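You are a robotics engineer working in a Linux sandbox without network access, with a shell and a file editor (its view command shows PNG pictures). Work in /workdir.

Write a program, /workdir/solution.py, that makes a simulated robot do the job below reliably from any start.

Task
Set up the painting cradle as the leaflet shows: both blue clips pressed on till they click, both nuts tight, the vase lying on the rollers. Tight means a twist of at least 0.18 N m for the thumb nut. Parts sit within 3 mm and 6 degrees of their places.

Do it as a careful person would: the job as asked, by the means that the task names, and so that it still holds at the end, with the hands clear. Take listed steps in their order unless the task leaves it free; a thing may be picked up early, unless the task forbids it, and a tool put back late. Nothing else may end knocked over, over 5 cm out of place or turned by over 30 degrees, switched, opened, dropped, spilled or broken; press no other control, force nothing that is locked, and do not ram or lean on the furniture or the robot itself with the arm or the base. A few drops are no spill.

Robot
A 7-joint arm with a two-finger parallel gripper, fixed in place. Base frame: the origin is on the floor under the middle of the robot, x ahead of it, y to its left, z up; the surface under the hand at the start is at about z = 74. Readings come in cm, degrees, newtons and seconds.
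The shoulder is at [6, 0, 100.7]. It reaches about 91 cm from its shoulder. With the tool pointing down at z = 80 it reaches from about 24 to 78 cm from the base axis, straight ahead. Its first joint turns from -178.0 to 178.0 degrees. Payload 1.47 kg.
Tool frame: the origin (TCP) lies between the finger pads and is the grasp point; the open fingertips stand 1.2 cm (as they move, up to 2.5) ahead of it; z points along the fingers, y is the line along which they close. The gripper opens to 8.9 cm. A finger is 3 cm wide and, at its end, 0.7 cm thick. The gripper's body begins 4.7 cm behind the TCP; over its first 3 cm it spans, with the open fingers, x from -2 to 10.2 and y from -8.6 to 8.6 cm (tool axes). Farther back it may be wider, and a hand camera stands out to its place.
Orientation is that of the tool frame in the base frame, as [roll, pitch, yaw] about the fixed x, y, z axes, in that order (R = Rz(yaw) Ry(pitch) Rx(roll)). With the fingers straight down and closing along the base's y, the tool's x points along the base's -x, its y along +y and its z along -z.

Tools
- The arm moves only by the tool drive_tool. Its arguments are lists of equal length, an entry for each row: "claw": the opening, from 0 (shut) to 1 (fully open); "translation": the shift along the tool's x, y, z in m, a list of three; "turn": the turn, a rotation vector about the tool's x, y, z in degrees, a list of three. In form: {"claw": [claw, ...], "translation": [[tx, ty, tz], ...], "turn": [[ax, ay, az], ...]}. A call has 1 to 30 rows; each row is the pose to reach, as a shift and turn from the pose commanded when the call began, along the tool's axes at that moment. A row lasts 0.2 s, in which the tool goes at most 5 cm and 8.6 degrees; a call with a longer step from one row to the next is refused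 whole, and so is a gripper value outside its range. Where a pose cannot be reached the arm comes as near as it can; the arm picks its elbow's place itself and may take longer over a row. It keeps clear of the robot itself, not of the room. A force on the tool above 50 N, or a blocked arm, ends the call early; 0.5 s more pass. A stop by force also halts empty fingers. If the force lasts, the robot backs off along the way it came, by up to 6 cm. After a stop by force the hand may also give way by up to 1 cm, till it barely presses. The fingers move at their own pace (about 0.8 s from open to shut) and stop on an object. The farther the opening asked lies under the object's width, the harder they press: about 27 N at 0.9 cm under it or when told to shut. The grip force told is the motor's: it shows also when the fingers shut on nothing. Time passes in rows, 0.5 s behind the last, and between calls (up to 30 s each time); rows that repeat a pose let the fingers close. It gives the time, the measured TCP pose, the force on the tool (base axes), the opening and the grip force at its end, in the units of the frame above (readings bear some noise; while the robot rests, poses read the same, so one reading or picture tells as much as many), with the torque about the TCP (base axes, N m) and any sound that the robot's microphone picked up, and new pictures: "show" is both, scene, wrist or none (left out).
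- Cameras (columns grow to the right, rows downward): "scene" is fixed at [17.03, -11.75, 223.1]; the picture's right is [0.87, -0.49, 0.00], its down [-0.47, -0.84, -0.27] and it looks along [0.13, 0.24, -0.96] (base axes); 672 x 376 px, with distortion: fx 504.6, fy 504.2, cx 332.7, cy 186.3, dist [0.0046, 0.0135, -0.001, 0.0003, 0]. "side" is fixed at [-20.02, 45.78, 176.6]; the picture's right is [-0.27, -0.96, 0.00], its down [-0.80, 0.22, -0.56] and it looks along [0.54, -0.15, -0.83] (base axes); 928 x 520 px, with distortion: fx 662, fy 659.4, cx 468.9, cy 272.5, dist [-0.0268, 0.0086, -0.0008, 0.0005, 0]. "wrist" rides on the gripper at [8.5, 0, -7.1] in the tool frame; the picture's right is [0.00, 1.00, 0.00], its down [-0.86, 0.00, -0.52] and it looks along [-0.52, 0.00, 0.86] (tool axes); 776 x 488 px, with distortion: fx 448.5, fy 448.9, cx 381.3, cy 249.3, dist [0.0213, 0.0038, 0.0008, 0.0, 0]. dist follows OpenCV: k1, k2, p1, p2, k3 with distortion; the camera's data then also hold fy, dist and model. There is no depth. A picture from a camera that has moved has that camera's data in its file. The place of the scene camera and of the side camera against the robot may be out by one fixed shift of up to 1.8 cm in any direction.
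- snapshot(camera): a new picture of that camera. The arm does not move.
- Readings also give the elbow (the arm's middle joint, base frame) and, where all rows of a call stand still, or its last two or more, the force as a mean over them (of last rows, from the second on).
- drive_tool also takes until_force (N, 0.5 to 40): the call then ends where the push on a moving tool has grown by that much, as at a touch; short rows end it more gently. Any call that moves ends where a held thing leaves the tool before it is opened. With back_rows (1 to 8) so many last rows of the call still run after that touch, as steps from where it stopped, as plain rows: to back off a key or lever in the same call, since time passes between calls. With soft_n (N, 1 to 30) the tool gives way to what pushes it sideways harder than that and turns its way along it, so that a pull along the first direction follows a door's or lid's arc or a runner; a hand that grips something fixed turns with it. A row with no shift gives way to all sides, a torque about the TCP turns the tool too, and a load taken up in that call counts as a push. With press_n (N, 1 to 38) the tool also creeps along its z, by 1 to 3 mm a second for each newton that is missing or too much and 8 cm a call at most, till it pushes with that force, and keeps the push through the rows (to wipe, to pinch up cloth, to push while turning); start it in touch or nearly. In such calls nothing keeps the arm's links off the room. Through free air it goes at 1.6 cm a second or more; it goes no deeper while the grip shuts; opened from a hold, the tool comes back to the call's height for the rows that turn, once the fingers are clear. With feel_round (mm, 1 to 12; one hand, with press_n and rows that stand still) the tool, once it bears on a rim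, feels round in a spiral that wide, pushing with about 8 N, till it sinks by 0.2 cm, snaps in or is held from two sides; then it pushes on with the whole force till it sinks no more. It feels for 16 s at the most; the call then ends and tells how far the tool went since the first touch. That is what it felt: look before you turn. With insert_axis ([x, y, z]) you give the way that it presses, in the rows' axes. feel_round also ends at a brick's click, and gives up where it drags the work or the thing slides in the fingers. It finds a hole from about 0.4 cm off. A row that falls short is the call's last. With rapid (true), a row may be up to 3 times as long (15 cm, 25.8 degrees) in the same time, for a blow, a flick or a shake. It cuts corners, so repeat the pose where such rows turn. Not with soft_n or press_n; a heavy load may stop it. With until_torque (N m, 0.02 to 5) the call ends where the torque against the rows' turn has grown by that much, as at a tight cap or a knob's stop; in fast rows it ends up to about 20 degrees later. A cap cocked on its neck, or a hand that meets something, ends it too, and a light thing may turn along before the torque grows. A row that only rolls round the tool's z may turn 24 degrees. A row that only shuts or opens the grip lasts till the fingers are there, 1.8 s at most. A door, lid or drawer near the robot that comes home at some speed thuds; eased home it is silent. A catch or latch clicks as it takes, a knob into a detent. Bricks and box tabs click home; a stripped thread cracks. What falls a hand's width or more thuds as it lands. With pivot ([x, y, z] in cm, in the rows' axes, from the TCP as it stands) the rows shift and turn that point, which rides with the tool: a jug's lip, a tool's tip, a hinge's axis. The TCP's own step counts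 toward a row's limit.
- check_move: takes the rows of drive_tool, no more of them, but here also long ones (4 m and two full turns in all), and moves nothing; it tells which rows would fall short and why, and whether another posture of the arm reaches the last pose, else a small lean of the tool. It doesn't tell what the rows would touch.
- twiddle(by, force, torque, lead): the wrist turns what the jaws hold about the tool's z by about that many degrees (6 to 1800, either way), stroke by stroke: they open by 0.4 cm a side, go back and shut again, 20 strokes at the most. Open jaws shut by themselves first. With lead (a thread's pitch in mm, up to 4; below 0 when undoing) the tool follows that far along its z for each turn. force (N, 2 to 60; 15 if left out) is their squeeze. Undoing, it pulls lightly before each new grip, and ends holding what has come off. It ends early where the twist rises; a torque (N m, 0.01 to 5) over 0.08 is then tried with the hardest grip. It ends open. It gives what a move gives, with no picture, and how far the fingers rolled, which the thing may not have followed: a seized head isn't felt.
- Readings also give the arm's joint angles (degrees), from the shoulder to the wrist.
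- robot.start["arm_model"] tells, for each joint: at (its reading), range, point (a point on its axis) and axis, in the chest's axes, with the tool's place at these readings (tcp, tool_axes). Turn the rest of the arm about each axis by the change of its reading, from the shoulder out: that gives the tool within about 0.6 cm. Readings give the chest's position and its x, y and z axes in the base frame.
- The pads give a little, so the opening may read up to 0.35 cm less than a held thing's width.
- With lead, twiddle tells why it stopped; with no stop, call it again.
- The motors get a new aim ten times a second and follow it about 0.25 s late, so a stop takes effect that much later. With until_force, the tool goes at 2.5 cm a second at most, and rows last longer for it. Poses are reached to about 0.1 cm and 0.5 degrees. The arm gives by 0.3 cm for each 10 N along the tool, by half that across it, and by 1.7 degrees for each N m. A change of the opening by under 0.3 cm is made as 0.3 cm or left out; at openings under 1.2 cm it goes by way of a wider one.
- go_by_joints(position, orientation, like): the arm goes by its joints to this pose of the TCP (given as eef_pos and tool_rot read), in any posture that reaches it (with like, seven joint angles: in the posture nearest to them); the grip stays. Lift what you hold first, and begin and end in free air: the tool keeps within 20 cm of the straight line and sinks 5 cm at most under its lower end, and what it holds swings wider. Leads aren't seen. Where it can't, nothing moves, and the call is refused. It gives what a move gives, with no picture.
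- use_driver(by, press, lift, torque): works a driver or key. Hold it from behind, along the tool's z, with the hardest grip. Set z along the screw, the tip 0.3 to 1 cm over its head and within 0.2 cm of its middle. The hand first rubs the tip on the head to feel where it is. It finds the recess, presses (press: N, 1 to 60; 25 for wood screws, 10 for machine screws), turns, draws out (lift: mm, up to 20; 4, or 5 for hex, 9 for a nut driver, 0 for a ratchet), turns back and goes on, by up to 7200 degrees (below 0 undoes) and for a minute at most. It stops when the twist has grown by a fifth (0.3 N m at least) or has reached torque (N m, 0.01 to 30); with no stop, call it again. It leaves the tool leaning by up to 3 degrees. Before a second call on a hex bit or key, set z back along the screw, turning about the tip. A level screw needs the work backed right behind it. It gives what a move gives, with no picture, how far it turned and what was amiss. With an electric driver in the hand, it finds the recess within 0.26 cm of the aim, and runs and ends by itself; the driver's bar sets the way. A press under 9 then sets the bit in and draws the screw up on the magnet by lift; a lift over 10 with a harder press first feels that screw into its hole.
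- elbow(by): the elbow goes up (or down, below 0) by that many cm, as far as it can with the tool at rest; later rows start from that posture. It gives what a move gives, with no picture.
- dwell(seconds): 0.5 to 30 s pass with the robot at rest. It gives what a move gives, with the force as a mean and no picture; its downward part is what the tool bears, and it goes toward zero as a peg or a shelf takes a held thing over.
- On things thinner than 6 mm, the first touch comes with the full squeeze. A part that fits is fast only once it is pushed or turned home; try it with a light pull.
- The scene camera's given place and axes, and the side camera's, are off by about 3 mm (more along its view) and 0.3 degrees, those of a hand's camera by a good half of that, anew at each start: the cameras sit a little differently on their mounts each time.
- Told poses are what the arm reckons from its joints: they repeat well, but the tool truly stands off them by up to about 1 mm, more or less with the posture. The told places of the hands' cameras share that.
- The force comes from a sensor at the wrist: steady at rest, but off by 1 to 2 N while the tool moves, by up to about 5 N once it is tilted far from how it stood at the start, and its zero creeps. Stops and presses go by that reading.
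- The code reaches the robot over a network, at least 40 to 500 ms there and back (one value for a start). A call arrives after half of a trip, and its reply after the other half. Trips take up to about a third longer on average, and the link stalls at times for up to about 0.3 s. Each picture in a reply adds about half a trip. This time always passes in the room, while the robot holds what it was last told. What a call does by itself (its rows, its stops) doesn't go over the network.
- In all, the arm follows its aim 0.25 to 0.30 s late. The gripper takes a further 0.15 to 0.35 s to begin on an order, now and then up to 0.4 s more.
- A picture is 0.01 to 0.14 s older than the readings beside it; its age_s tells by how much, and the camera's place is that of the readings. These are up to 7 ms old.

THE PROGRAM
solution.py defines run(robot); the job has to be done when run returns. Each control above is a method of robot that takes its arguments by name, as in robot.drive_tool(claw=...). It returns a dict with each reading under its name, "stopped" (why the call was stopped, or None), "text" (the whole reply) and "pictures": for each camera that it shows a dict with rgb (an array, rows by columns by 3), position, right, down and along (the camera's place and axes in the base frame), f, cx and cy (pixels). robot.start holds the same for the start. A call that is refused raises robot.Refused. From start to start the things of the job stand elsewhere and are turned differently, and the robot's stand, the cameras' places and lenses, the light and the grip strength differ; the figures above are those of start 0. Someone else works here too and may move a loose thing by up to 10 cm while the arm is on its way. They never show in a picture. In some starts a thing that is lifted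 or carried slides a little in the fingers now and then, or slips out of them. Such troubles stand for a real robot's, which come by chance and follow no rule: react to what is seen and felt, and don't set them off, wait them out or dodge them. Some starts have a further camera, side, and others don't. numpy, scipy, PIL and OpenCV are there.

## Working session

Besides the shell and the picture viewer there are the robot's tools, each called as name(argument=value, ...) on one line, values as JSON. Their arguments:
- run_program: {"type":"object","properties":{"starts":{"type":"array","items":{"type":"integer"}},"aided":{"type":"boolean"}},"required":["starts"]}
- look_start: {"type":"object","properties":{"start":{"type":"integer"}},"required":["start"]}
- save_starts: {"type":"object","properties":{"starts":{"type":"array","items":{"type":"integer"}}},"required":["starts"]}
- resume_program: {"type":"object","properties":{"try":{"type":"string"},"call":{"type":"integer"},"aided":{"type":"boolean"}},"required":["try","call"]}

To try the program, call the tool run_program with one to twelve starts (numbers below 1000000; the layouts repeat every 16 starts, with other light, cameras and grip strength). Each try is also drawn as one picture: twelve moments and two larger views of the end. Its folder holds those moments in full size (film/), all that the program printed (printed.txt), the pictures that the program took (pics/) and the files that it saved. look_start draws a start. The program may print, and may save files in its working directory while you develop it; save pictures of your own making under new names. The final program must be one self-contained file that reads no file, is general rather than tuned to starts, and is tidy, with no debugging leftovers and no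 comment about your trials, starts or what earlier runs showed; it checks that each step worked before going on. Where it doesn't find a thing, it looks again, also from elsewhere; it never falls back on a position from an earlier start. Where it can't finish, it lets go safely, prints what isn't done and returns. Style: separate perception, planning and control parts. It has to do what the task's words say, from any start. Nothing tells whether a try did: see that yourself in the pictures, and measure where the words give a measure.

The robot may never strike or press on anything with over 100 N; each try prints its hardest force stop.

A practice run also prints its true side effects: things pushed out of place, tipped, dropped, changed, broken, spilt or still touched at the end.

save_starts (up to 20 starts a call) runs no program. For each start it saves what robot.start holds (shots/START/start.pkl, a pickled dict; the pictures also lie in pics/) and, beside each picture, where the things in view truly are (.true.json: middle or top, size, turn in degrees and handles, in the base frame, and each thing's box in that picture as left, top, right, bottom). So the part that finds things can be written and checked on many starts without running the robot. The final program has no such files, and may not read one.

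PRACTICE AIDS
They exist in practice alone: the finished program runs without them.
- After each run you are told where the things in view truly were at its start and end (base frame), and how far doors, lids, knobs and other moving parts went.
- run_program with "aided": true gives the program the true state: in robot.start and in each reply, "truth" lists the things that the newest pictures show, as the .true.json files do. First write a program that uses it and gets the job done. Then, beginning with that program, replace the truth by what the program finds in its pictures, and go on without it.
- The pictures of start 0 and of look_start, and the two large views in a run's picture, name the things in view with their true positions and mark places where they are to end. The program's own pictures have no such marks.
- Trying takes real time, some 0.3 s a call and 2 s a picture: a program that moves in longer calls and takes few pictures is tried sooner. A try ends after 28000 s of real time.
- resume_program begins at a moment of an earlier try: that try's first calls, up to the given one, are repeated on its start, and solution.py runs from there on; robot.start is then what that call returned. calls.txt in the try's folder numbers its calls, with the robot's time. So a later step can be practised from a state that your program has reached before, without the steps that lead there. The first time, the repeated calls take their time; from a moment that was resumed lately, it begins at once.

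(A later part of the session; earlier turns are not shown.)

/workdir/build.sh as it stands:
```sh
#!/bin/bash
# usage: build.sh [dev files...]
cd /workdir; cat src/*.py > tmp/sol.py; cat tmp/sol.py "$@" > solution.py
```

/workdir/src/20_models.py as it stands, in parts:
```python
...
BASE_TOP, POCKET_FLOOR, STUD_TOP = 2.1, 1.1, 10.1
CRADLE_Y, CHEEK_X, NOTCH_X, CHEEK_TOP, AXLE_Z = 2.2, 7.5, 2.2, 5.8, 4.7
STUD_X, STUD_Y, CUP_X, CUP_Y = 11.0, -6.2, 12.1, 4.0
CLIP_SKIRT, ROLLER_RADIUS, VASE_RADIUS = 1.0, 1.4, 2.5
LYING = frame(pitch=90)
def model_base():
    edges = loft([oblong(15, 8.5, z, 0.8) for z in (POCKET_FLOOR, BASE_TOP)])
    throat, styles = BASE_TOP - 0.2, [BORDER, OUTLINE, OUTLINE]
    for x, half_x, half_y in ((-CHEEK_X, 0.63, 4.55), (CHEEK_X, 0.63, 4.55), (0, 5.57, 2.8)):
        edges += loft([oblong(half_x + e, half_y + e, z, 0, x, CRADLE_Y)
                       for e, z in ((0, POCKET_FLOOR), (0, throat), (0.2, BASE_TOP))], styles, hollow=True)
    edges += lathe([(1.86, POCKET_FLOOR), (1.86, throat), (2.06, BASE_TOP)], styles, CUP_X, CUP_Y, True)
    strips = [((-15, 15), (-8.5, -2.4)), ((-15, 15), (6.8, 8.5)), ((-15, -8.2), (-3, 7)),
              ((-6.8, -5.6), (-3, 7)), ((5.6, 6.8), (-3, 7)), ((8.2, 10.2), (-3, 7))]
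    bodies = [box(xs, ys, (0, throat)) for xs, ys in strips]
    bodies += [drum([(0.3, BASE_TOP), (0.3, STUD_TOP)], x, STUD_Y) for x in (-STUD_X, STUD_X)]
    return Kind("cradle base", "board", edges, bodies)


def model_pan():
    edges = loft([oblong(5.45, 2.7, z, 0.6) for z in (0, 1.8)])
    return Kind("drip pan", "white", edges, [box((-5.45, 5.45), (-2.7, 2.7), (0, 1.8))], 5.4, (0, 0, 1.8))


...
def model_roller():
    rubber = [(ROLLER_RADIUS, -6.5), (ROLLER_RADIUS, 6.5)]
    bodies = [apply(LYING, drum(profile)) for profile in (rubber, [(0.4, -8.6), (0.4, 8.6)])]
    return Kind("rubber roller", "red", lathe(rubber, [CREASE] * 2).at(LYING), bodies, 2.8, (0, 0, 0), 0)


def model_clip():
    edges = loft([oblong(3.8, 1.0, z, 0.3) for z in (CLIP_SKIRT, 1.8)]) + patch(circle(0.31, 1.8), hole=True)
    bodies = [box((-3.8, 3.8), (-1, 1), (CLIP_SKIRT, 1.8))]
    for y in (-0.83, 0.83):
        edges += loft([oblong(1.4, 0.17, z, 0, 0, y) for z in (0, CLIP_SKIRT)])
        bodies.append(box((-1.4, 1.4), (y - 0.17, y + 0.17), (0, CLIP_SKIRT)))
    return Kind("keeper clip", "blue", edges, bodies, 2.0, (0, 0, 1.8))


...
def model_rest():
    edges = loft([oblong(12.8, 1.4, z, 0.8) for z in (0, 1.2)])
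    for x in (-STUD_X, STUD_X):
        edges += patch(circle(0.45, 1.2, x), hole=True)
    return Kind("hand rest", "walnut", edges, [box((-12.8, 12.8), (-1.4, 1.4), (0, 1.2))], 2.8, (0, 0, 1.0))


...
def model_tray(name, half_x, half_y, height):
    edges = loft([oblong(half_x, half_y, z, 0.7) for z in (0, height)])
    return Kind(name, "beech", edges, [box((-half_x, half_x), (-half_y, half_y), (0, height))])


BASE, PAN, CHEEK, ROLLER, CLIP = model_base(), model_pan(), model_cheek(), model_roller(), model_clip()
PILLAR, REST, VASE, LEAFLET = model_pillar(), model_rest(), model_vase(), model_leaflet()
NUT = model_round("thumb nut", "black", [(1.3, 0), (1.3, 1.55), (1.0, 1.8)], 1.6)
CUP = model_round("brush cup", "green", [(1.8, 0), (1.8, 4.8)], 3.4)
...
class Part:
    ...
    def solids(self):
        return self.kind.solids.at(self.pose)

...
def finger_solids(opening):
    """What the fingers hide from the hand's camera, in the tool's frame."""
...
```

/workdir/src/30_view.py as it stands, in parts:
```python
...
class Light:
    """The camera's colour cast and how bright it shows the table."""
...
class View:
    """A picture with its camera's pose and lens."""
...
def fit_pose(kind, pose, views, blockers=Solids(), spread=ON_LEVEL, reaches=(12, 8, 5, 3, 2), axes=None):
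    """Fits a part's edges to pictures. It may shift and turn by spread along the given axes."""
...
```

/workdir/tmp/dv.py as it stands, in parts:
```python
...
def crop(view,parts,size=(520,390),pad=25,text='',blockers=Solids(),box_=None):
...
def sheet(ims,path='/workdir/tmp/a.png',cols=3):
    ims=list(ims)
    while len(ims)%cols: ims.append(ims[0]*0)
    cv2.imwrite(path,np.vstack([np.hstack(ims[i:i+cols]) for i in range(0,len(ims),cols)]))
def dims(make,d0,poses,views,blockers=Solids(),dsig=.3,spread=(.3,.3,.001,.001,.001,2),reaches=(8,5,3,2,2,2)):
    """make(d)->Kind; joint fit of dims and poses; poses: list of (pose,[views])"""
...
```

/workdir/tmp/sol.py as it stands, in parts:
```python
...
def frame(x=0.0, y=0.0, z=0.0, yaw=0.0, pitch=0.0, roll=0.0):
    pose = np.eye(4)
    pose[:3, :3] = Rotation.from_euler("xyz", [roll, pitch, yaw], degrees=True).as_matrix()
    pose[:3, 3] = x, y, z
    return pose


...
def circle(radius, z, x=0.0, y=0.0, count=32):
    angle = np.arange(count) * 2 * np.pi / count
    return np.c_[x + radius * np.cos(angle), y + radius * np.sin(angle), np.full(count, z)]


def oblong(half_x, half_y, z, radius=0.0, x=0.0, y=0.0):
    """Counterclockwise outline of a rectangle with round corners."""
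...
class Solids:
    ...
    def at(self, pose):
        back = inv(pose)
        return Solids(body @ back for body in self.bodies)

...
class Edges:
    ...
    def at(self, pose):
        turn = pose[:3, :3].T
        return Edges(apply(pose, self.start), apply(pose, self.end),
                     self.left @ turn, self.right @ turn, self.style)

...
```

View /workdir/tmp/a.png

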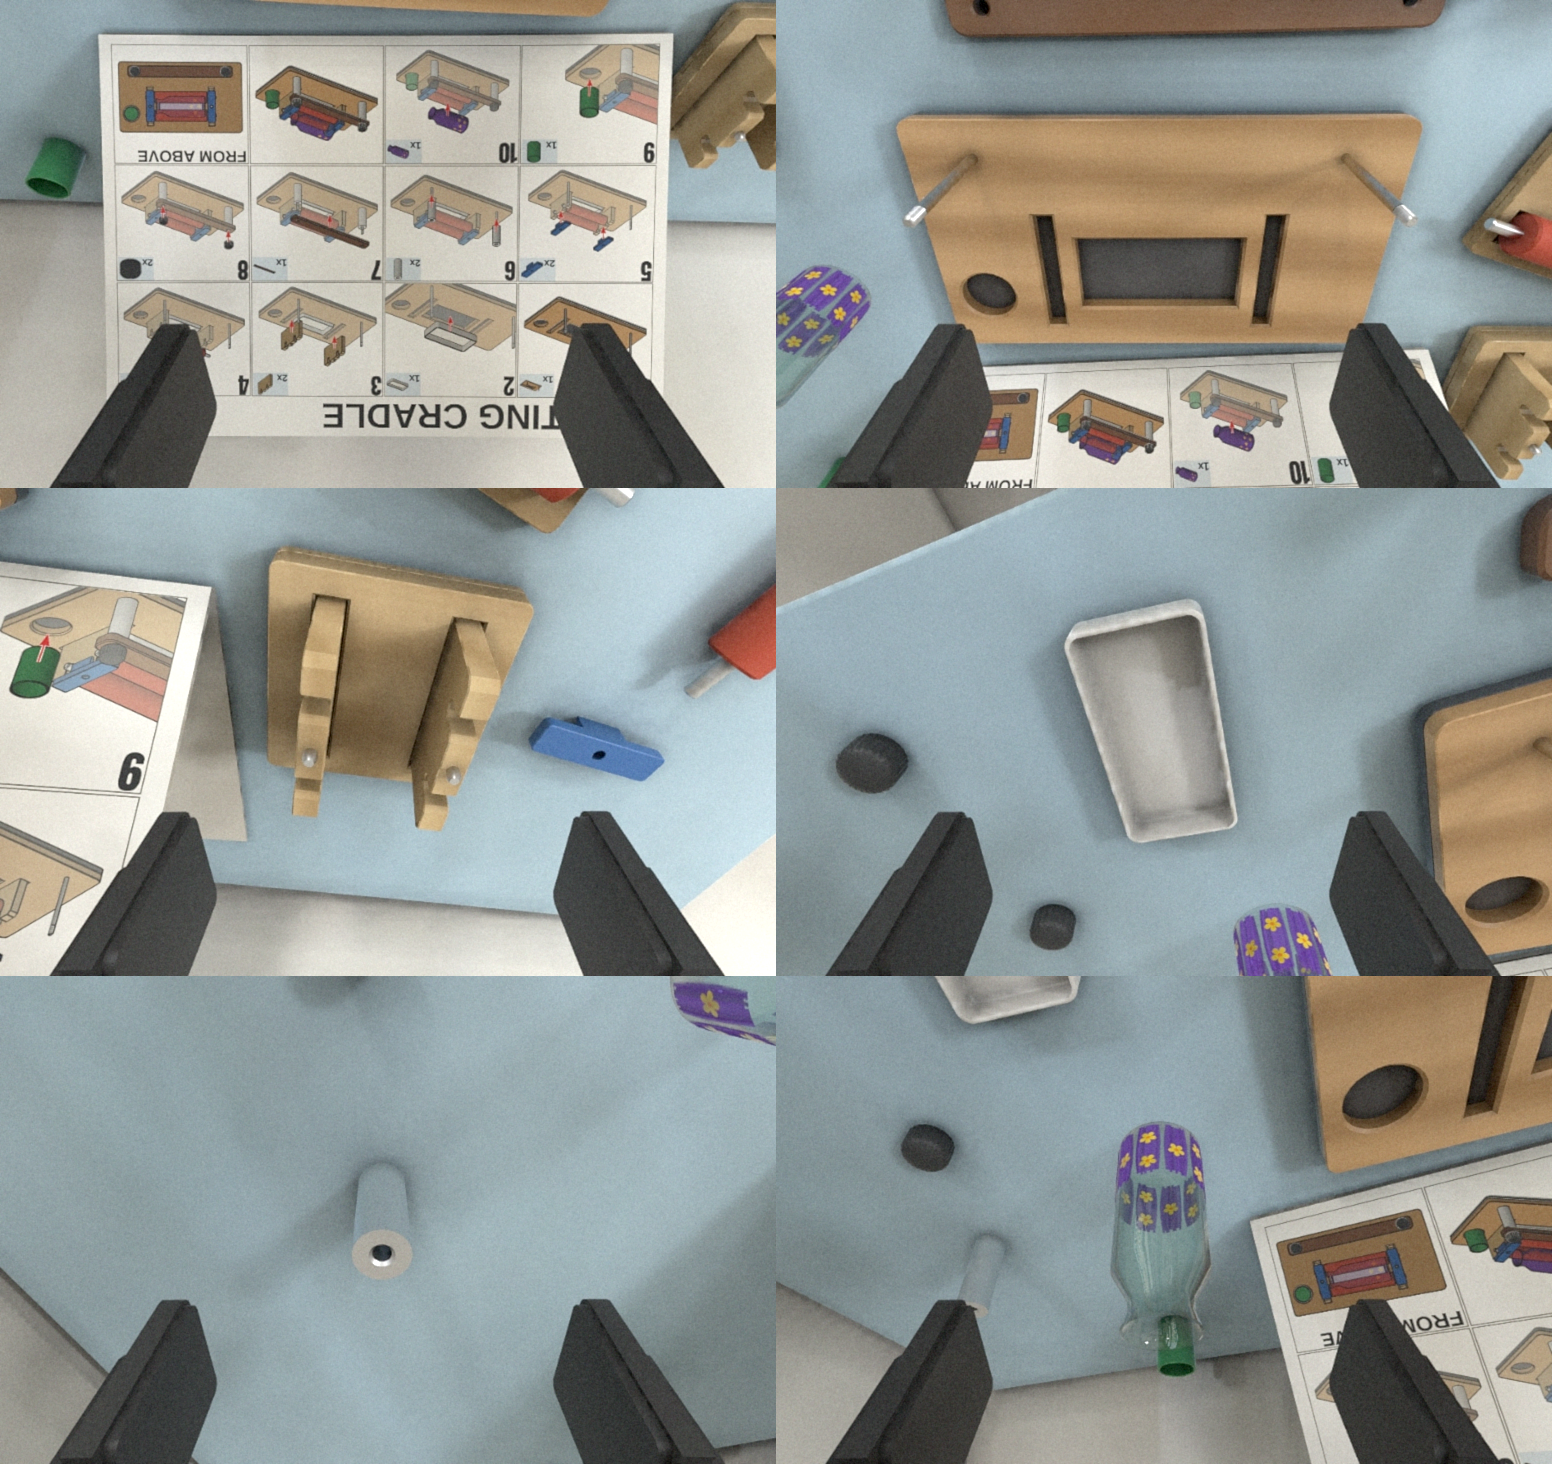

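```bash
cd /workdir && python - <<'E'
import pickle,numpy as np
np.set_printoptions(precision=2,suppress=True,linewidth=170)
for s in (0,7):
    r=pickle.load(open(f'shots/{s}/start.pkl','rb'))
    print({k:v for k,v in r.items() if k not in('pictures','text','arm_model')})
    print(r['arm_model'])
for s in range(16):
    r=pickle.load(open(f'shots/{s}/start.pkl','rb'))
    print(s,{k:np.round(v['position'],0).tolist() for k,v in r['pictures'].items()},r['eef_pos'],r['tool_rot'],r['chest position'])
E
cat runs/005_start7/printed.txt | head -40
```

```text
{'stopped': None, 'time_s': 0.0, 'eef_pos': [44.98, -1.45, 102.77], 'tool_rot': [-179.9, 0.1, -180.0], 'contact_force': [0.0, 0.0, 0.0], 'ft_torque': [0.0, 0.0, 0.0], 'gripper_width': 8.88, 'gripper_force': 0.0, 'joint angles': [79.6, -46.8, -59.0, 121.6, -38.8, 87.8, -147.3], 'elbow': [6.9, -19.98, 122.7], 'chest position': [-0.01, -0.01, 100.7], 'chest axes': [[1.0, 0.0002, 0.0], [-0.0002, 1.0, 0.0], [0.0, 0.0, 1.0]]}
{'at': [79.61, -46.85, -59.04, 121.56, -38.84, 87.78, -147.34], 'range': [[-175.0, 175.0], [-116.0, 118.0], [-175.0, 175.0], [-3.0, 181.0], [-175.0, 175.0], [-95.0, 178.0], [-175.0, 175.0]], 'point': [[6.0, 0.0, 0.0], [6.0, 0.0, 0.0], [2.14, -21.03, 20.04], [6.91, -20.02, 22.01], [38.54, -5.53, 26.74], [38.54, -5.53, 26.74], [44.96, -1.44, 17.04]], 'axis': [[0.0, 0.0, 1.0], [-0.9836, 0.1803, 0.0], [-0.1316, -0.7176, 0.6839], [-0.4002, 0.6697, 0.6256], [0.8416, 0.5387, -0.0382], [-0.5392, 0.8422, -0.0015], [0.0013, -0.0009, -1.0]], 'slides': [False, False, False, False, False, False, False], 'tcp': [44.97, -1.46, 2.06], 'tool_axes': [[-1.0, 0.0005, -0.0013], [0.0005, 1.0, -0.0009], [0.0013, -0.0009, -1.0]]}
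{'stopped': None, 'time_s': 0.0, 'eef_pos': [43.63, 3.41, 106.38], 'tool_rot': [-180.0, 0.0, -180.0], 'contact_force': [0.0, 0.0, 0.0], 'ft_torque': [0.0, 0.0, 0.0], 'gripper_width': 8.88, 'gripper_force': 0.0, 'joint angles': [81.4, -43.0, -53.3, 118.5, -33.2, 90.5, -143.4], 'elbow': [7.5, -18.09, 124.3], 'chest position': [-0.0, -0.02, 100.71], 'chest axes': [[1.0, -0.0004, 0.0], [0.0004, 1.0, 0.0], [0.0, 0.0, 1.0]]}
{'at': [81.44, -42.99, -53.34, 118.5, -33.18, 90.46, -143.37], 'range': [[-175.0, 175.0], [-116.0, 118.0], [-175.0, 175.0], [-3.0, 181.0], [-175.0, 175.0], [-95.0, 178.0], [-175.0, 175.0]], 'point': [[6.0, 0.0, 0.0], [6.0, 0.0, 0.0], [3.03, -19.75, 21.43], [7.53, -18.11, 23.57], [37.51, -1.12, 30.35], [37.51, -1.12, 30.35], [43.61, 3.41, 20.66]], 'axis': [[0.0, 0.0, 1.0], [-0.9889, 0.1488, 0.0], [-0.1015, -0.6742, 0.7315], [-0.5031, 0.6691, 0.547], [0.8026, 0.5964, 0.0086], [-0.5964, 0.8027, -0.0003], [0.0007, 0.0001, -1.0]], 'slides': [False, False, False, False, False, False, False], 'tcp': [43.62, 3.41, 5.68], 'tool_axes': [[-1.0, 0.0003, -0.0007], [0.0003, 1.0, 0.0001], [0.0007, 0.0001, -1.0]]}
0 {'scene': [17.0, -12.0, 223.0], 'wrist': [36.0, -1.0, 110.0], 'side': [-20.0, 46.0, 177.0]} [44.98, -1.45, 102.77] [-179.9, 0.1, -180.0] [-0.01, -0.01, 100.7]
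1 {'scene': [12.0, -15.0, 226.0], 'wrist': [21.0, 31.0, 111.0], 'side': [-54.0, 34.0, 150.0]} [29.37, 31.03, 103.85] [180.0, 0.0, -180.0] [0.0, -0.0, 100.7]
2 {'scene': [-6.0, 26.0, 222.0], 'wrist': [39.0, -3.0, 111.0], 'side': [5.0, 78.0, 170.0]} [47.23, -2.62, 103.75] [-179.9, -0.1, 179.8] [0.01, -0.01, 100.72]
3 {'scene': [23.0, 4.0, 183.0], 'wrist': [-7.0, 49.0, 117.0], 'side': [-14.0, 105.0, 149.0]} [1.19, 49.12, 109.81] [-179.9, 0.1, -179.9] [0.03, -0.01, 100.7]
4 {'scene': [65.0, 1.0, 188.0], 'wrist': [36.0, 28.0, 110.0], 'side': [-12.0, 57.0, 150.0]} [44.91, 28.34, 103.16] [-180.0, 0.0, 180.0] [-0.01, -0.02, 100.7]
5 {'scene': [53.0, 32.0, 191.0], 'wrist': [6.0, 41.0, 119.0], 'side': [-30.0, 32.0, 164.0]} [14.84, 40.78, 111.74] [-180.0, 0.0, -180.0] [0.0, -0.02, 100.72]
6 {'scene': [30.0, -2.0, 187.0], 'wrist': [-9.0, 45.0, 110.0], 'side': [-10.0, 109.0, 150.0]} [-0.75, 45.05, 103.03] [180.0, -0.1, -180.0] [0.01, 0.01, 100.68]
7 {'scene': [64.0, 41.0, 183.0], 'wrist': [35.0, 3.0, 114.0], 'side': [4.0, 61.0, 161.0]} [43.63, 3.41, 106.38] [-180.0, 0.0, -180.0] [-0.0, -0.02, 100.71]
8 {'scene': [-7.0, 35.0, 185.0], 'wrist': [39.0, 24.0, 120.0], 'side': [-76.0, 57.0, 170.0]} [47.49, 24.39, 112.49] [-180.0, 0.0, -180.0] [0.01, -0.02, 100.71]
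9 {'scene': [33.0, -23.0, 218.0], 'wrist': [26.0, 16.0, 115.0], 'side': [-37.0, 31.0, 149.0]} [34.57, 16.2, 108.41] [180.0, 0.3, -179.9] [-0.01, -0.01, 100.7]
10 {'scene': [18.0, 3.0, 186.0], 'wrist': [23.0, -34.0, 111.0], 'side': [15.0, 69.0, 152.0]} [31.34, -33.52, 103.69] [-180.0, 0.0, -180.0] [0.0, 0.0, 100.68]
11 {'scene': [36.0, -5.0, 183.0], 'wrist': [29.0, 12.0, 114.0], 'side': [-21.0, 66.0, 158.0]} [37.34, 11.72, 106.84] [179.9, -0.1, -180.0] [-0.01, 0.0, 100.69]
12 {'scene': [61.0, 18.0, 192.0], 'wrist': [28.0, 24.0, 117.0], 'side': [-10.0, 89.0, 181.0]} [36.28, 24.08, 109.65] [179.9, 0.0, 180.0] [-0.0, 0.0, 100.71]
13 {'scene': [16.0, 28.0, 188.0], 'wrist': [35.0, -28.0, 111.0], 'side': [2.0, 96.0, 183.0]} [43.82, -27.56, 103.74] [-179.9, 0.0, -180.0] [0.0, -0.01, 100.69]
14 {'scene': [21.0, 5.0, 189.0], 'wrist': [13.0, 42.0, 112.0], 'side': [-107.0, 67.0, 183.0]} [21.5, 41.54, 104.65] [-180.0, 0.0, 180.0] [0.01, -0.0, 100.7]
15 {'scene': [-0.0, 36.0, 183.0], 'wrist': [36.0, 13.0, 110.0], 'side': [-66.0, 58.0, 231.0]} [44.45, 12.82, 102.98] [179.8, -0.1, 179.8] [0.0, 0.01, 100.72]
(array([ 8.48,  0.01, -7.13]), array([-31.131,   0.065,  89.944]))
time_s: 3.6
eef_pos: [45.04, 0.03, 110.03]
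tool_rot: [179.9, 0.0, 0.0]
contact_force: [-0.1, 0.1, 0.5]
ft_torque: [-0.01, -0.02, 0.0]
gripper_width: 8.88
gripper_force: 0.1
joint angles: [0.7, -16.7, -0.5, 112.1, -0.2, 84.6, 0.2]
elbow: [2.59, -0.1, 130.29]
chest position: [-0.0, -0.02, 100.71]
chest axes: [[1.0, 0.0, 0.0], [0.0, 1.0, 0.0], [0.0, 0.0, 1.0]]
[45.  0. 95.] [-0.03  0.02 -0.05] [-0.   0.1  0.1] [0.7, -14.1, -0.6, 134.6, -0.2, 59.5, 0.1] [0.0, 0.2, 0.3] (array([ 8.528, -0.005, -7.125]), array([-31.193,  -0.012,  89.934]))
[45.  0. 95.] [-0.03  0.04  0.  ] [0.  0.  0.1] [0.7, -14.2, -0.6, 134.7, -0.2, 59.5, 0.1] [-0.2, 0.0, 0.3] (array([ 8.55 , -0.025, -7.13 ]), array([-31.193,  -0.022,  89.914]))
[45.05  0.   95.  ] [ 0.01 -0.05  0.  ] [0.  0.  0.1] [0.7, -14.0, -0.6, 134.5, -0.2, 59.5, 0.1] [-0.3, -0.1, 0.1] 
[45.1  0.  95. ] [-0.04 -0.04  0.  ] [0.  0.  0.1] [0.7, -14.0, -0.6, 134.5, -0.2, 59.5, 0.1] [-0.2, 0.0, 0.1] 
[45.15  0.   95.  ] [0.06 0.03 0.  ] [0.  0.  0.1] [0.7, -13.7, -0.6, 134.2, -0.2, 59.5, 0.1] [-0.3, 0.0, -0.1] 
[45.1  0.  95. ] [-0.06 -0.01  0.  ] [0.  0.  0.1] [0.7, -14.0, -0.6, 134.5, -0.2, 59.5, 0.1] [-0.3, -0.1, 0.0] 
[45.05  0.   95.  ] [0. 0. 0.] [0.  0.  0.1] [0.7, -14.0, -0.6, 134.5, -0.2, 59.5, 0.1] [-0.3, 0.0, 0.1] 
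[45.  0. 95.] [0.05 0.   0.  ] [0.  0.  0.1] [0.7, -14.0, -0.6, 134.5, -0.2, 59.5, 0.1] [-0.3, -0.2, 0.1] 
[45.   0.1 95. ] [0.   0.02 0.  ] [-0.1 -0.   0.1] [0.7, -14.1, -0.5, 134.6, -0.2, 59.5, 0.2] [-0.2, -0.2, 0.3] 
[45.   0.2 95. ] [0.06 0.01 0.  ] [0.  0.  0.1] [0.8, -14.0, -0.4, 134.5, -0.2, 59.5, 0.4] [0.0, -0.3, 0.1] 
[45.   0.1 95. ] [0.01 0.   0.01] [0.  0.  0.1] [0.7, -14.1, -0.5, 134.6, -0.2, 59.5, 0.2] [-0.2, -0.1, 0.1] 
[45.  0. 95.] [-0.04  0.01  0.  ] [0.  0.  0.1] [0.7, -14.2, -0.6, 134.7, -0.2, 59.5, 0.1] [-0.1, -0.1, -0.1] 
[45.  0. 95.] [-0.04  0.02  0.  ] [ 0.   0.  -0.2] [0.7, -14.2, -0.6, 134.7, -0.2, 59.5, 0.1] [0.1, -0.1, 0.1] 
[45.  0. 95.] [-0.04  0.02  0.  ] [-0. -0.  0.] [0.7, -14.2, -0.7, 134.7, -0.2, 59.5, -0.4] [-0.1, 0.0, 0.0] 
[45.  0. 95.] [-0.04  0.02  0.  ] [-0.  -0.   0.3] [0.7, -14.2, -0.6, 134.7, -0.2, 59.5, -0.4] [-0.2, 0.1, 0.0] 
[45.  0. 95.] [-0.04  0.02  0.  ] [-0.  -0.   0.1] [0.7, -14.2, -0.6, 134.7, -0.2, 59.5, 0.1] [-0.1, -0.3, 0.1] 
[45.  0. 92.] [-0.01  0.    0.03] [-0.   0.1  0.1] [0.7, -11.9, -0.6, 137.7, -0.2, 54.3, 0.1] [-0.2, -0.1, 0.2] 
[45.  0. 89.] [-0.06  0.01 -0.05] [-0.   0.1  0.1] [0.7, -9.1, -0.6, 140.4, -0.2, 48.7, 0.1] [-0.1, -0.4, -0.1] 
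[45.  0. 95.] [-0.06 -0.02  0.01] [-0.  -0.   0.1] [0.6, -14.3, -0.6, 134.8, -0.2, 59.5, 0.1] [-0.1, 0.2, -0.2] 
[50. 45. 95.] [ 0.05 -0.02 -0.01] [ 0.1  0.2 -0.2] [30.3, 34.8, 22.2, 73.9, -12.8, 73.8, -37.3] [-0.1, -0.2, 0.1] (array([ 8.533,  0.045, -7.125]), array([-31.064,  -0.019,  89.88 ]))
[50. 45. 95.] [ 0.01  0.   -0.05] [ 0.201  0.199 -0.3  ] [30.3, 34.6, 22.2, 74.2, -12.7, 73.6, -37.2] [-0.2, -0.1, 0.1] 
[30.  0. 95.] [-0.03 -0.03  0.  ] [ 0.102 -0.098 -0.1  ] [-6.9, -48.9, 5.8, 158.4, 4.7, 70.2, 84.4] [-0.3, 0.0, 0.2] (array([ 8.459, -0.059, -7.155]), array([-31.159,   0.021,  89.878]))
[ 55. -40. 100.] [-0.01 -0.03  0.02] [ 0.102 -0.098  0.2  ] [-25.4, 35.3, -22.5, 64.7, 13.0, 82.3, -47.0] [-0.2, 0.3, 0.1] (array([ 8.535, -0.064, -7.155]), array([-31.147,  -0.072,  89.89 ]))
[ 45.   0. 100.] [-0.05  0.06  0.  ] [-0.309 -0.068 -0.2  ] [2.1, -16.6, -1.7, 128.5, -0.9, 68.0, -120.0] [-0.4, 0.6, 0.1] (array([ 8.492,  0.054, -7.145]), array([-31.049,  -0.026,  89.895]))
[ 45.   0. 100.] [-0.03  0.01  0.  ] [-0.  -0.2  0. ] [-11.8, -16.9, 10.6, 128.6, 3.3, 68.0, -2.9] [-0.3, -0.1, 0.1] (array([ 8.555, -0.01 , -7.14 ]), array([-31.226,  -0.069,  89.942]))
[ 57.593  30.08  142.784]
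8.88 0.1
5.28 0.2
```

View /workdir/runs/005_start7/film.png

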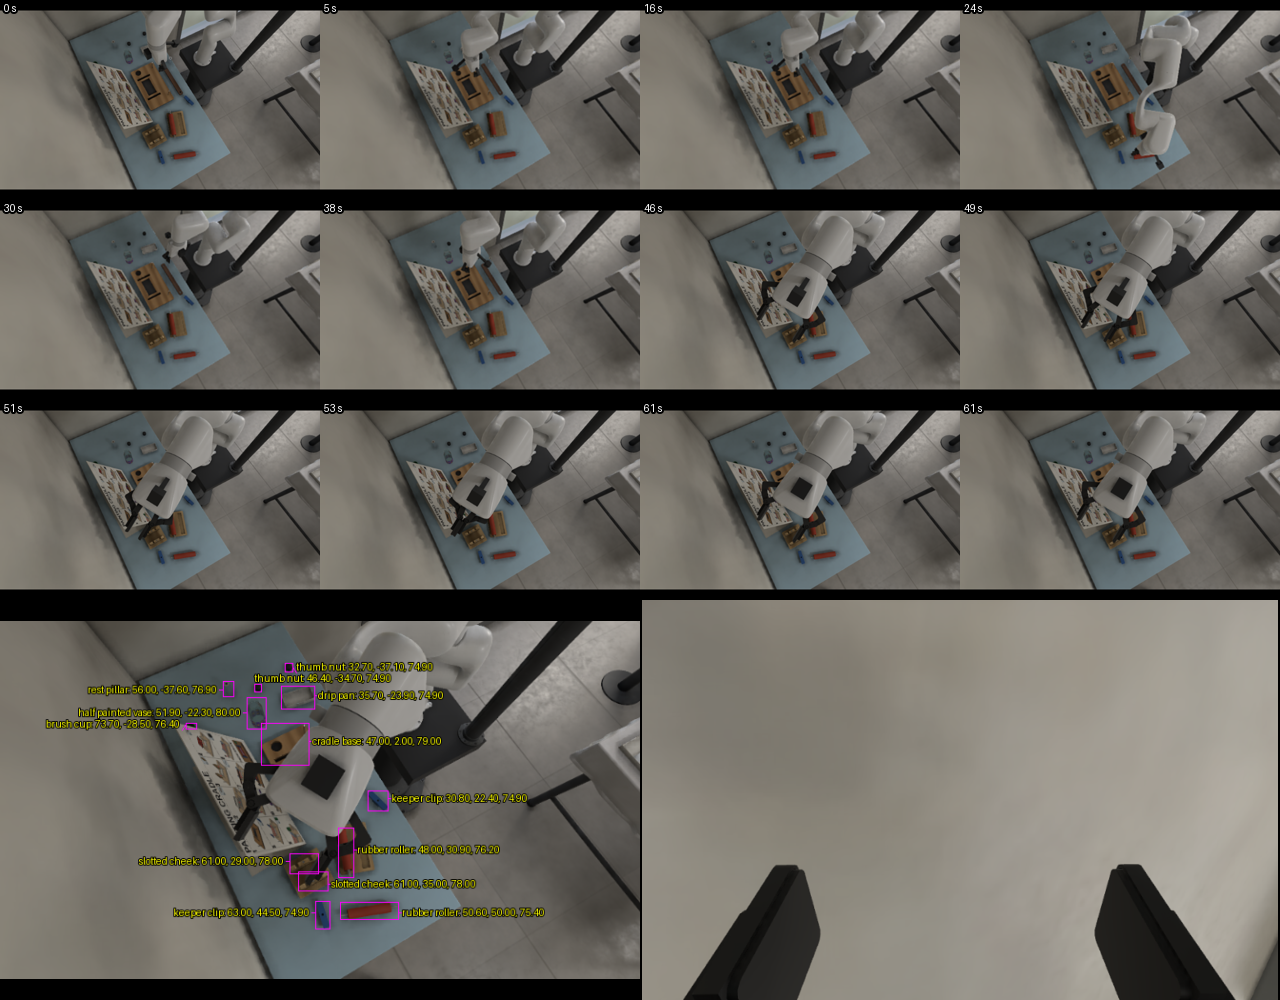

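```bash
cd /workdir && cat > tmp/t1.py <<'E'
import sys; sys.path.insert(0,'tmp')
from dv import *
ims=[]
for s in range(16):
    r=pickle.load(open(f'shots/{s}/start.pkl','rb'))
    a=r['pictures']['scene']['rgb']
    ims.append(cv2.resize(a[...,::-1],(448,251)))
sheet(ims,cols=4)
E
./build.sh; python tmp/t1.py
```

```text
(no output)
```

View /workdir/tmp/a.png

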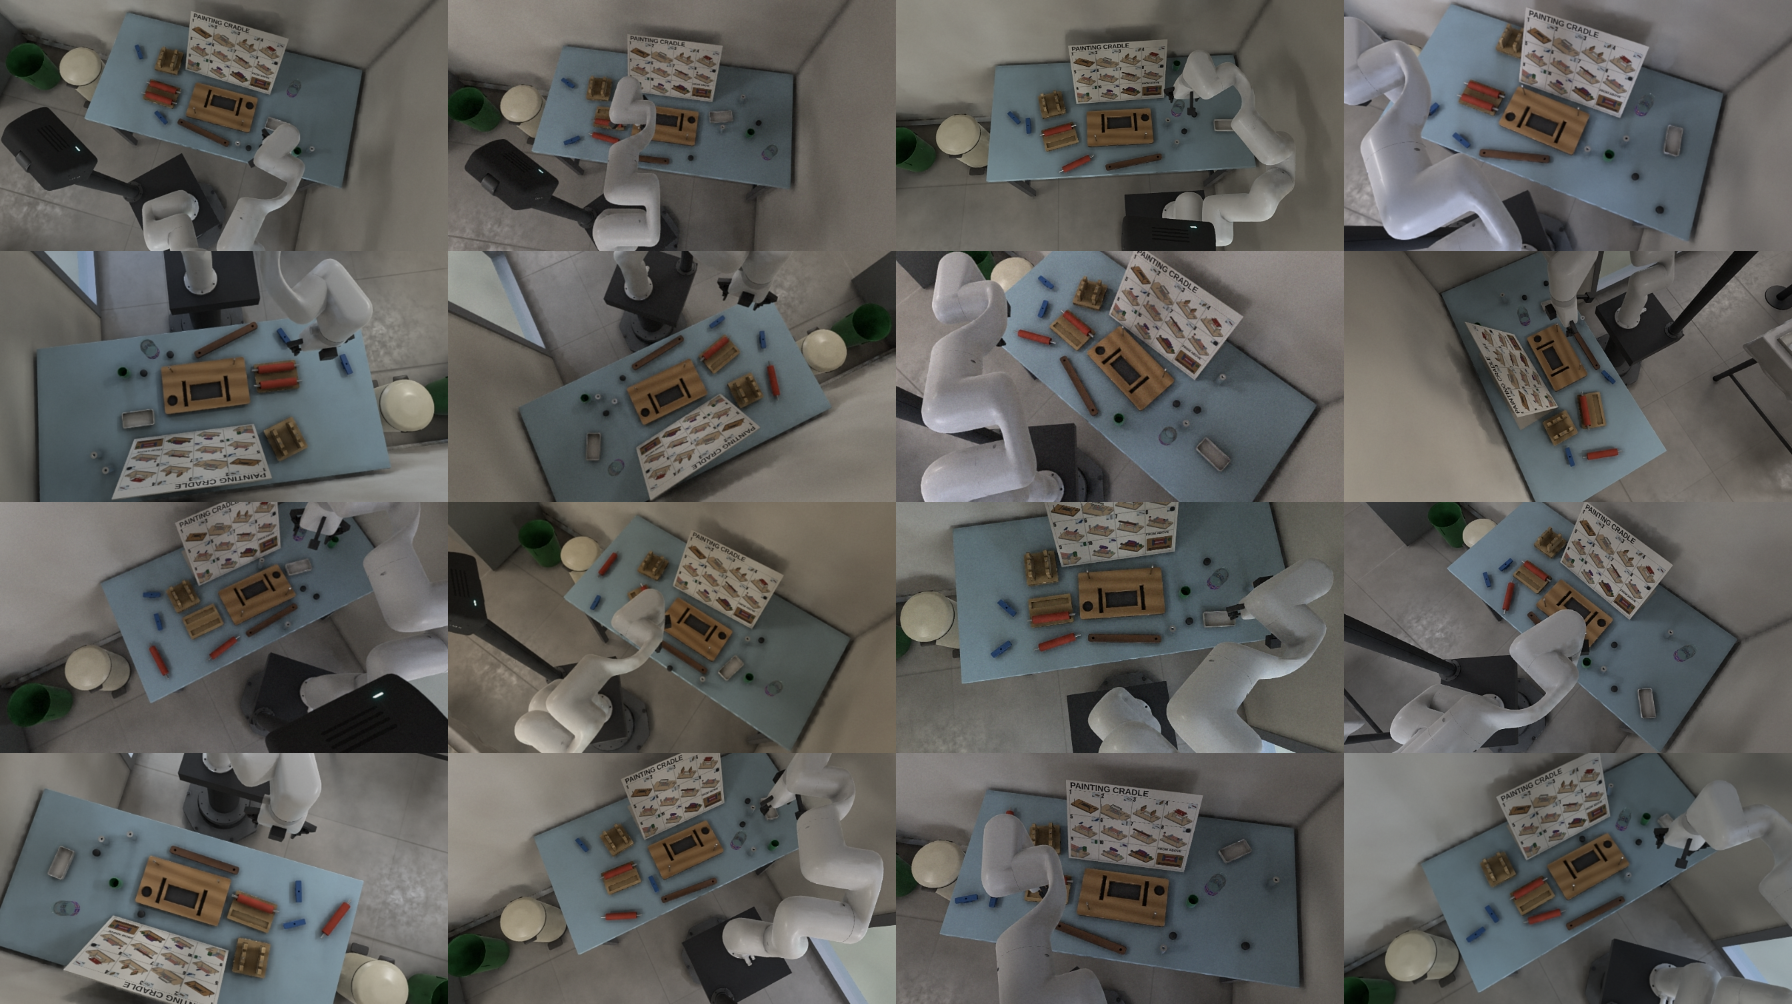

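```bash
cd /workdir && cat tmp/dim.py | head -30; python - <<'E'
import re
p='src/20_models.py'; s=open(p).read()
s=s.replace("2.2, 7.5, 2.2, 5.8, 4.7","2.2, 7.5, 2.2, 5.9, 4.8").replace("= 1.0, 1.4, 2.5","= 1.1, 1.4, 2.5")
s=s.replace("oblong(15, 8.5, z, 0.8) for z in (POCKET_FLOOR, BASE_TOP)","oblong(14.97, 8.47, z, 0.8) for z in (POCKET_FLOOR, BASE_TOP)")
s=s.replace("((-CHEEK_X, 0.63, 4.55), (CHEEK_X, 0.63, 4.55), (0, 5.57, 2.8))","((-CHEEK_X, 0.65, 4.58), (CHEEK_X, 0.65, 4.58), (0, 5.6, 2.85))")
s=s.replace("[(1.86, POCKET_FLOOR), (1.86, throat), (2.06, BASE_TOP)]","[(1.87, POCKET_FLOOR), (1.87, throat), (2.07, BASE_TOP)]")
s=s.replace("oblong(5.45, 2.7, z, 0.6)","oblong(5.43, 2.7, z, 0.57)")
s=s.replace("[(ROLLER_RADIUS, -6.5), (ROLLER_RADIUS, 6.5)]","[(ROLLER_RADIUS, -6.37), (ROLLER_RADIUS, 6.37)]")
s=s.replace("oblong(3.8, 1.0, z, 0.3)","oblong(3.8, 0.97, z, 0.3)").replace("for y in (-0.83, 0.83)","for y in (-0.8, 0.8)")
s=s.replace("oblong(12.8, 1.4, z, 0.8) for z in (0, 1.2)])","oblong(12.8 - bevel, 1.4 - bevel, z, 0.8 - bevel)\n                  for bevel, z in ((0.03, 0.1), (0.03, 1.0), (0.2, 1.2))])").replace("circle(0.45, 1.2, x)","circle(0.43, 1.2, x)")
s=s.replace("[(1.3, 0), (1.3, 1.55), (1.0, 1.8)]","[(1.27, 0), (1.27, 1.36), (0.65, 1.8)]")
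open(p,'w').write(s)
E
./build.sh; cat > tmp/t2.py <<'E'
import sys; sys.path.insert(0,'tmp')
from dv import *
dc=np.load('tmp/dcam7.npy'); L=Light(np.array([0,-.033]),120)
M=frame(8.51,0,-7.14,90,0,-31.13)
def V(f):
    p=pickle.load(open(f,'rb'))['pictures']['wrist']; v=View(p,L,dc); v.blind=finger_solids(8.88).at(v.told@inv(M)); return v
vs=[V(f'runs/004_start7/{n}.pkl') for n in('cheek_top','cheek_obl','cheek_side')]
ck=[frame(61,29,74.8,0),frame(61,35,74.8,0)]
bl=CHEEK.solids.at(ck[0])+CHEEK.solids.at(ck[1])
mk=lambda d: model_tray('t',*d)
k,P=dims(mk,np.array([6,5.5,2.0]),[frame(61,32,74,0)],[vs],bl,dsig=1,reaches=(25,18,12,8,5,3,2,2))
ims=[crop(v,[(k,P[0])],blockers=bl) for v in vs]
lv=[V(f'runs/003_start7/{n}.pkl') for n in('leaf',)]+[V(f'runs/004_start7/{n}.pkl') for n in('base_top','cheek_obl')]
lp=frame(68.3,3.2,74,-87)@frame(0,-9.65,0)
f=fit_pose(LEAFLET,lp,lv,reaches=(20,12,8,5,3)); print(f, lp)
ims+=[crop(v,[(LEAFLET,f.pose)],box_=1) for v in lv]
sheet(ims)
E
python tmp/t2.py
```

```text
from dv import *
import glob
d=np.load('tmp/dcam7.npy'); light=Light(np.array([0,-.033]),120)
def L(n):
    v=View(pickle.load(open(f'runs/004_start7/{n}.pkl','rb'))['pictures']['wrist'],light,d)
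    M=frame(8.51,0,-7.14,90,0,-31.13); v.blind=finger_solids(8.88).grown(.1).at(v.told@inv(M)); return v
A=np.array; ims=[]
def mk(d):
    zt,zf,zh,sx,sy,shx,shy,phx,phy,py,cx,cy,cr,zl,hx,hy=d
    edges = loft([oblong(hx, hy, z, 0.8) for z in (zl, zt)]); st=[BORDER,OUTLINE,OUTLINE]
    for x,y,a,b in ((-sx,sy,shx,shy),(sx,sy,shx,shy),(0,py,phx,phy)):
        edges += loft([oblong(a+e,b+e,z,0,x,y) for e,z in ((0,zf),(0,zh),(.2,zt))],st,hollow=True)
    edges += lathe([(cr,zf),(cr,zh),(cr+.2,zt)],st,cx,cy,True)
    k=Kind.__new__(Kind); k.__dict__.update(BASE.__dict__); k.edges=edges; return k
def K(K0,edges):
    k=Kind.__new__(Kind); k.__dict__.update(K0.__dict__); k.edges=edges; k.solids=K0.solids.grown(-.1); return k
vs=[L(n) for n in ['base_top','base_l','base_r','base_obl','stud','vase_top','vase_obl','rest_top','roller_top','pan_top']]
k,p=dims(mk,A([2.1,1.1,1.9,7.5,2.2,.63,4.55,5.57,2.8,2.2,12.1,4,1.86,1.1,15,8.5]),[frame(47.1,2,74,-90)],[vs])
vs=[[L(n) for n in ['cheek_obl','cheek_side','clip_end','roller2_top']]]*2
def mk(d):
    top,low,bevel,nx,nw,ht,hl=d
    lands = [(nx + nw, hl), (-nx + nw, nx - nw), (-hl, -nx - nw)]; profile=[(-hl,1.3),(hl,1.3)]
    for index, (left, right) in enumerate(lands):
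        land = [(right, low), (right, top - bevel), (right - bevel, top),(left + bevel, top), (left, top - bevel), (left, low)]
        profile += land[index == 0:len(land) - (index == 2)]
    return K(CHEEK,loft([[(x, z, y) for x, z in profile] for y in (-ht, ht)], [CREASE] * 2, CREASE).at(frame(roll=90)))
P=[frame(61.1,29,74.8),frame(61.1,35,74.8)]
k,p=dims(mk,A([5.8,4.4,.3,2.2,.45,.6,4.5]),P,vs,blockers=CHEEK.solids.grown(-.25).at(P[0]))
ims+=[crop(v,[(k,q) for q in p]) for v in vs[0][:2]]
vs=[[L(n) for n in ['roller_top','roller2_top','clip_end']],[L(n) for n in ['roller2_top','clip_end']]]
t dims [5.701 5.574 2.156] sd [0.017 0.011 0.036] pose [ 0.135  0.07   0.    -0.048] in 0.7 429
Fit(pose=array([[ 0.06 ,  0.998,  0.001, 59.027],
       [-0.998,  0.06 , -0.   ,  2.653],
       [-0.   , -0.001,  1.   , 74.1  ],
       [ 0.   ,  0.   ,  0.   ,  1.   ]]), score=np.float32(0.5362695), count=640, doubt=array([0.012, 0.009, 0.013, 0.039, 0.049, 0.03 ])) [[ 0.052  0.999  0.    58.663]
 [-0.999  0.052  0.     2.695]
 [ 0.     0.     1.    74.   ]
 [ 0.     0.     0.     1.   ]]
```

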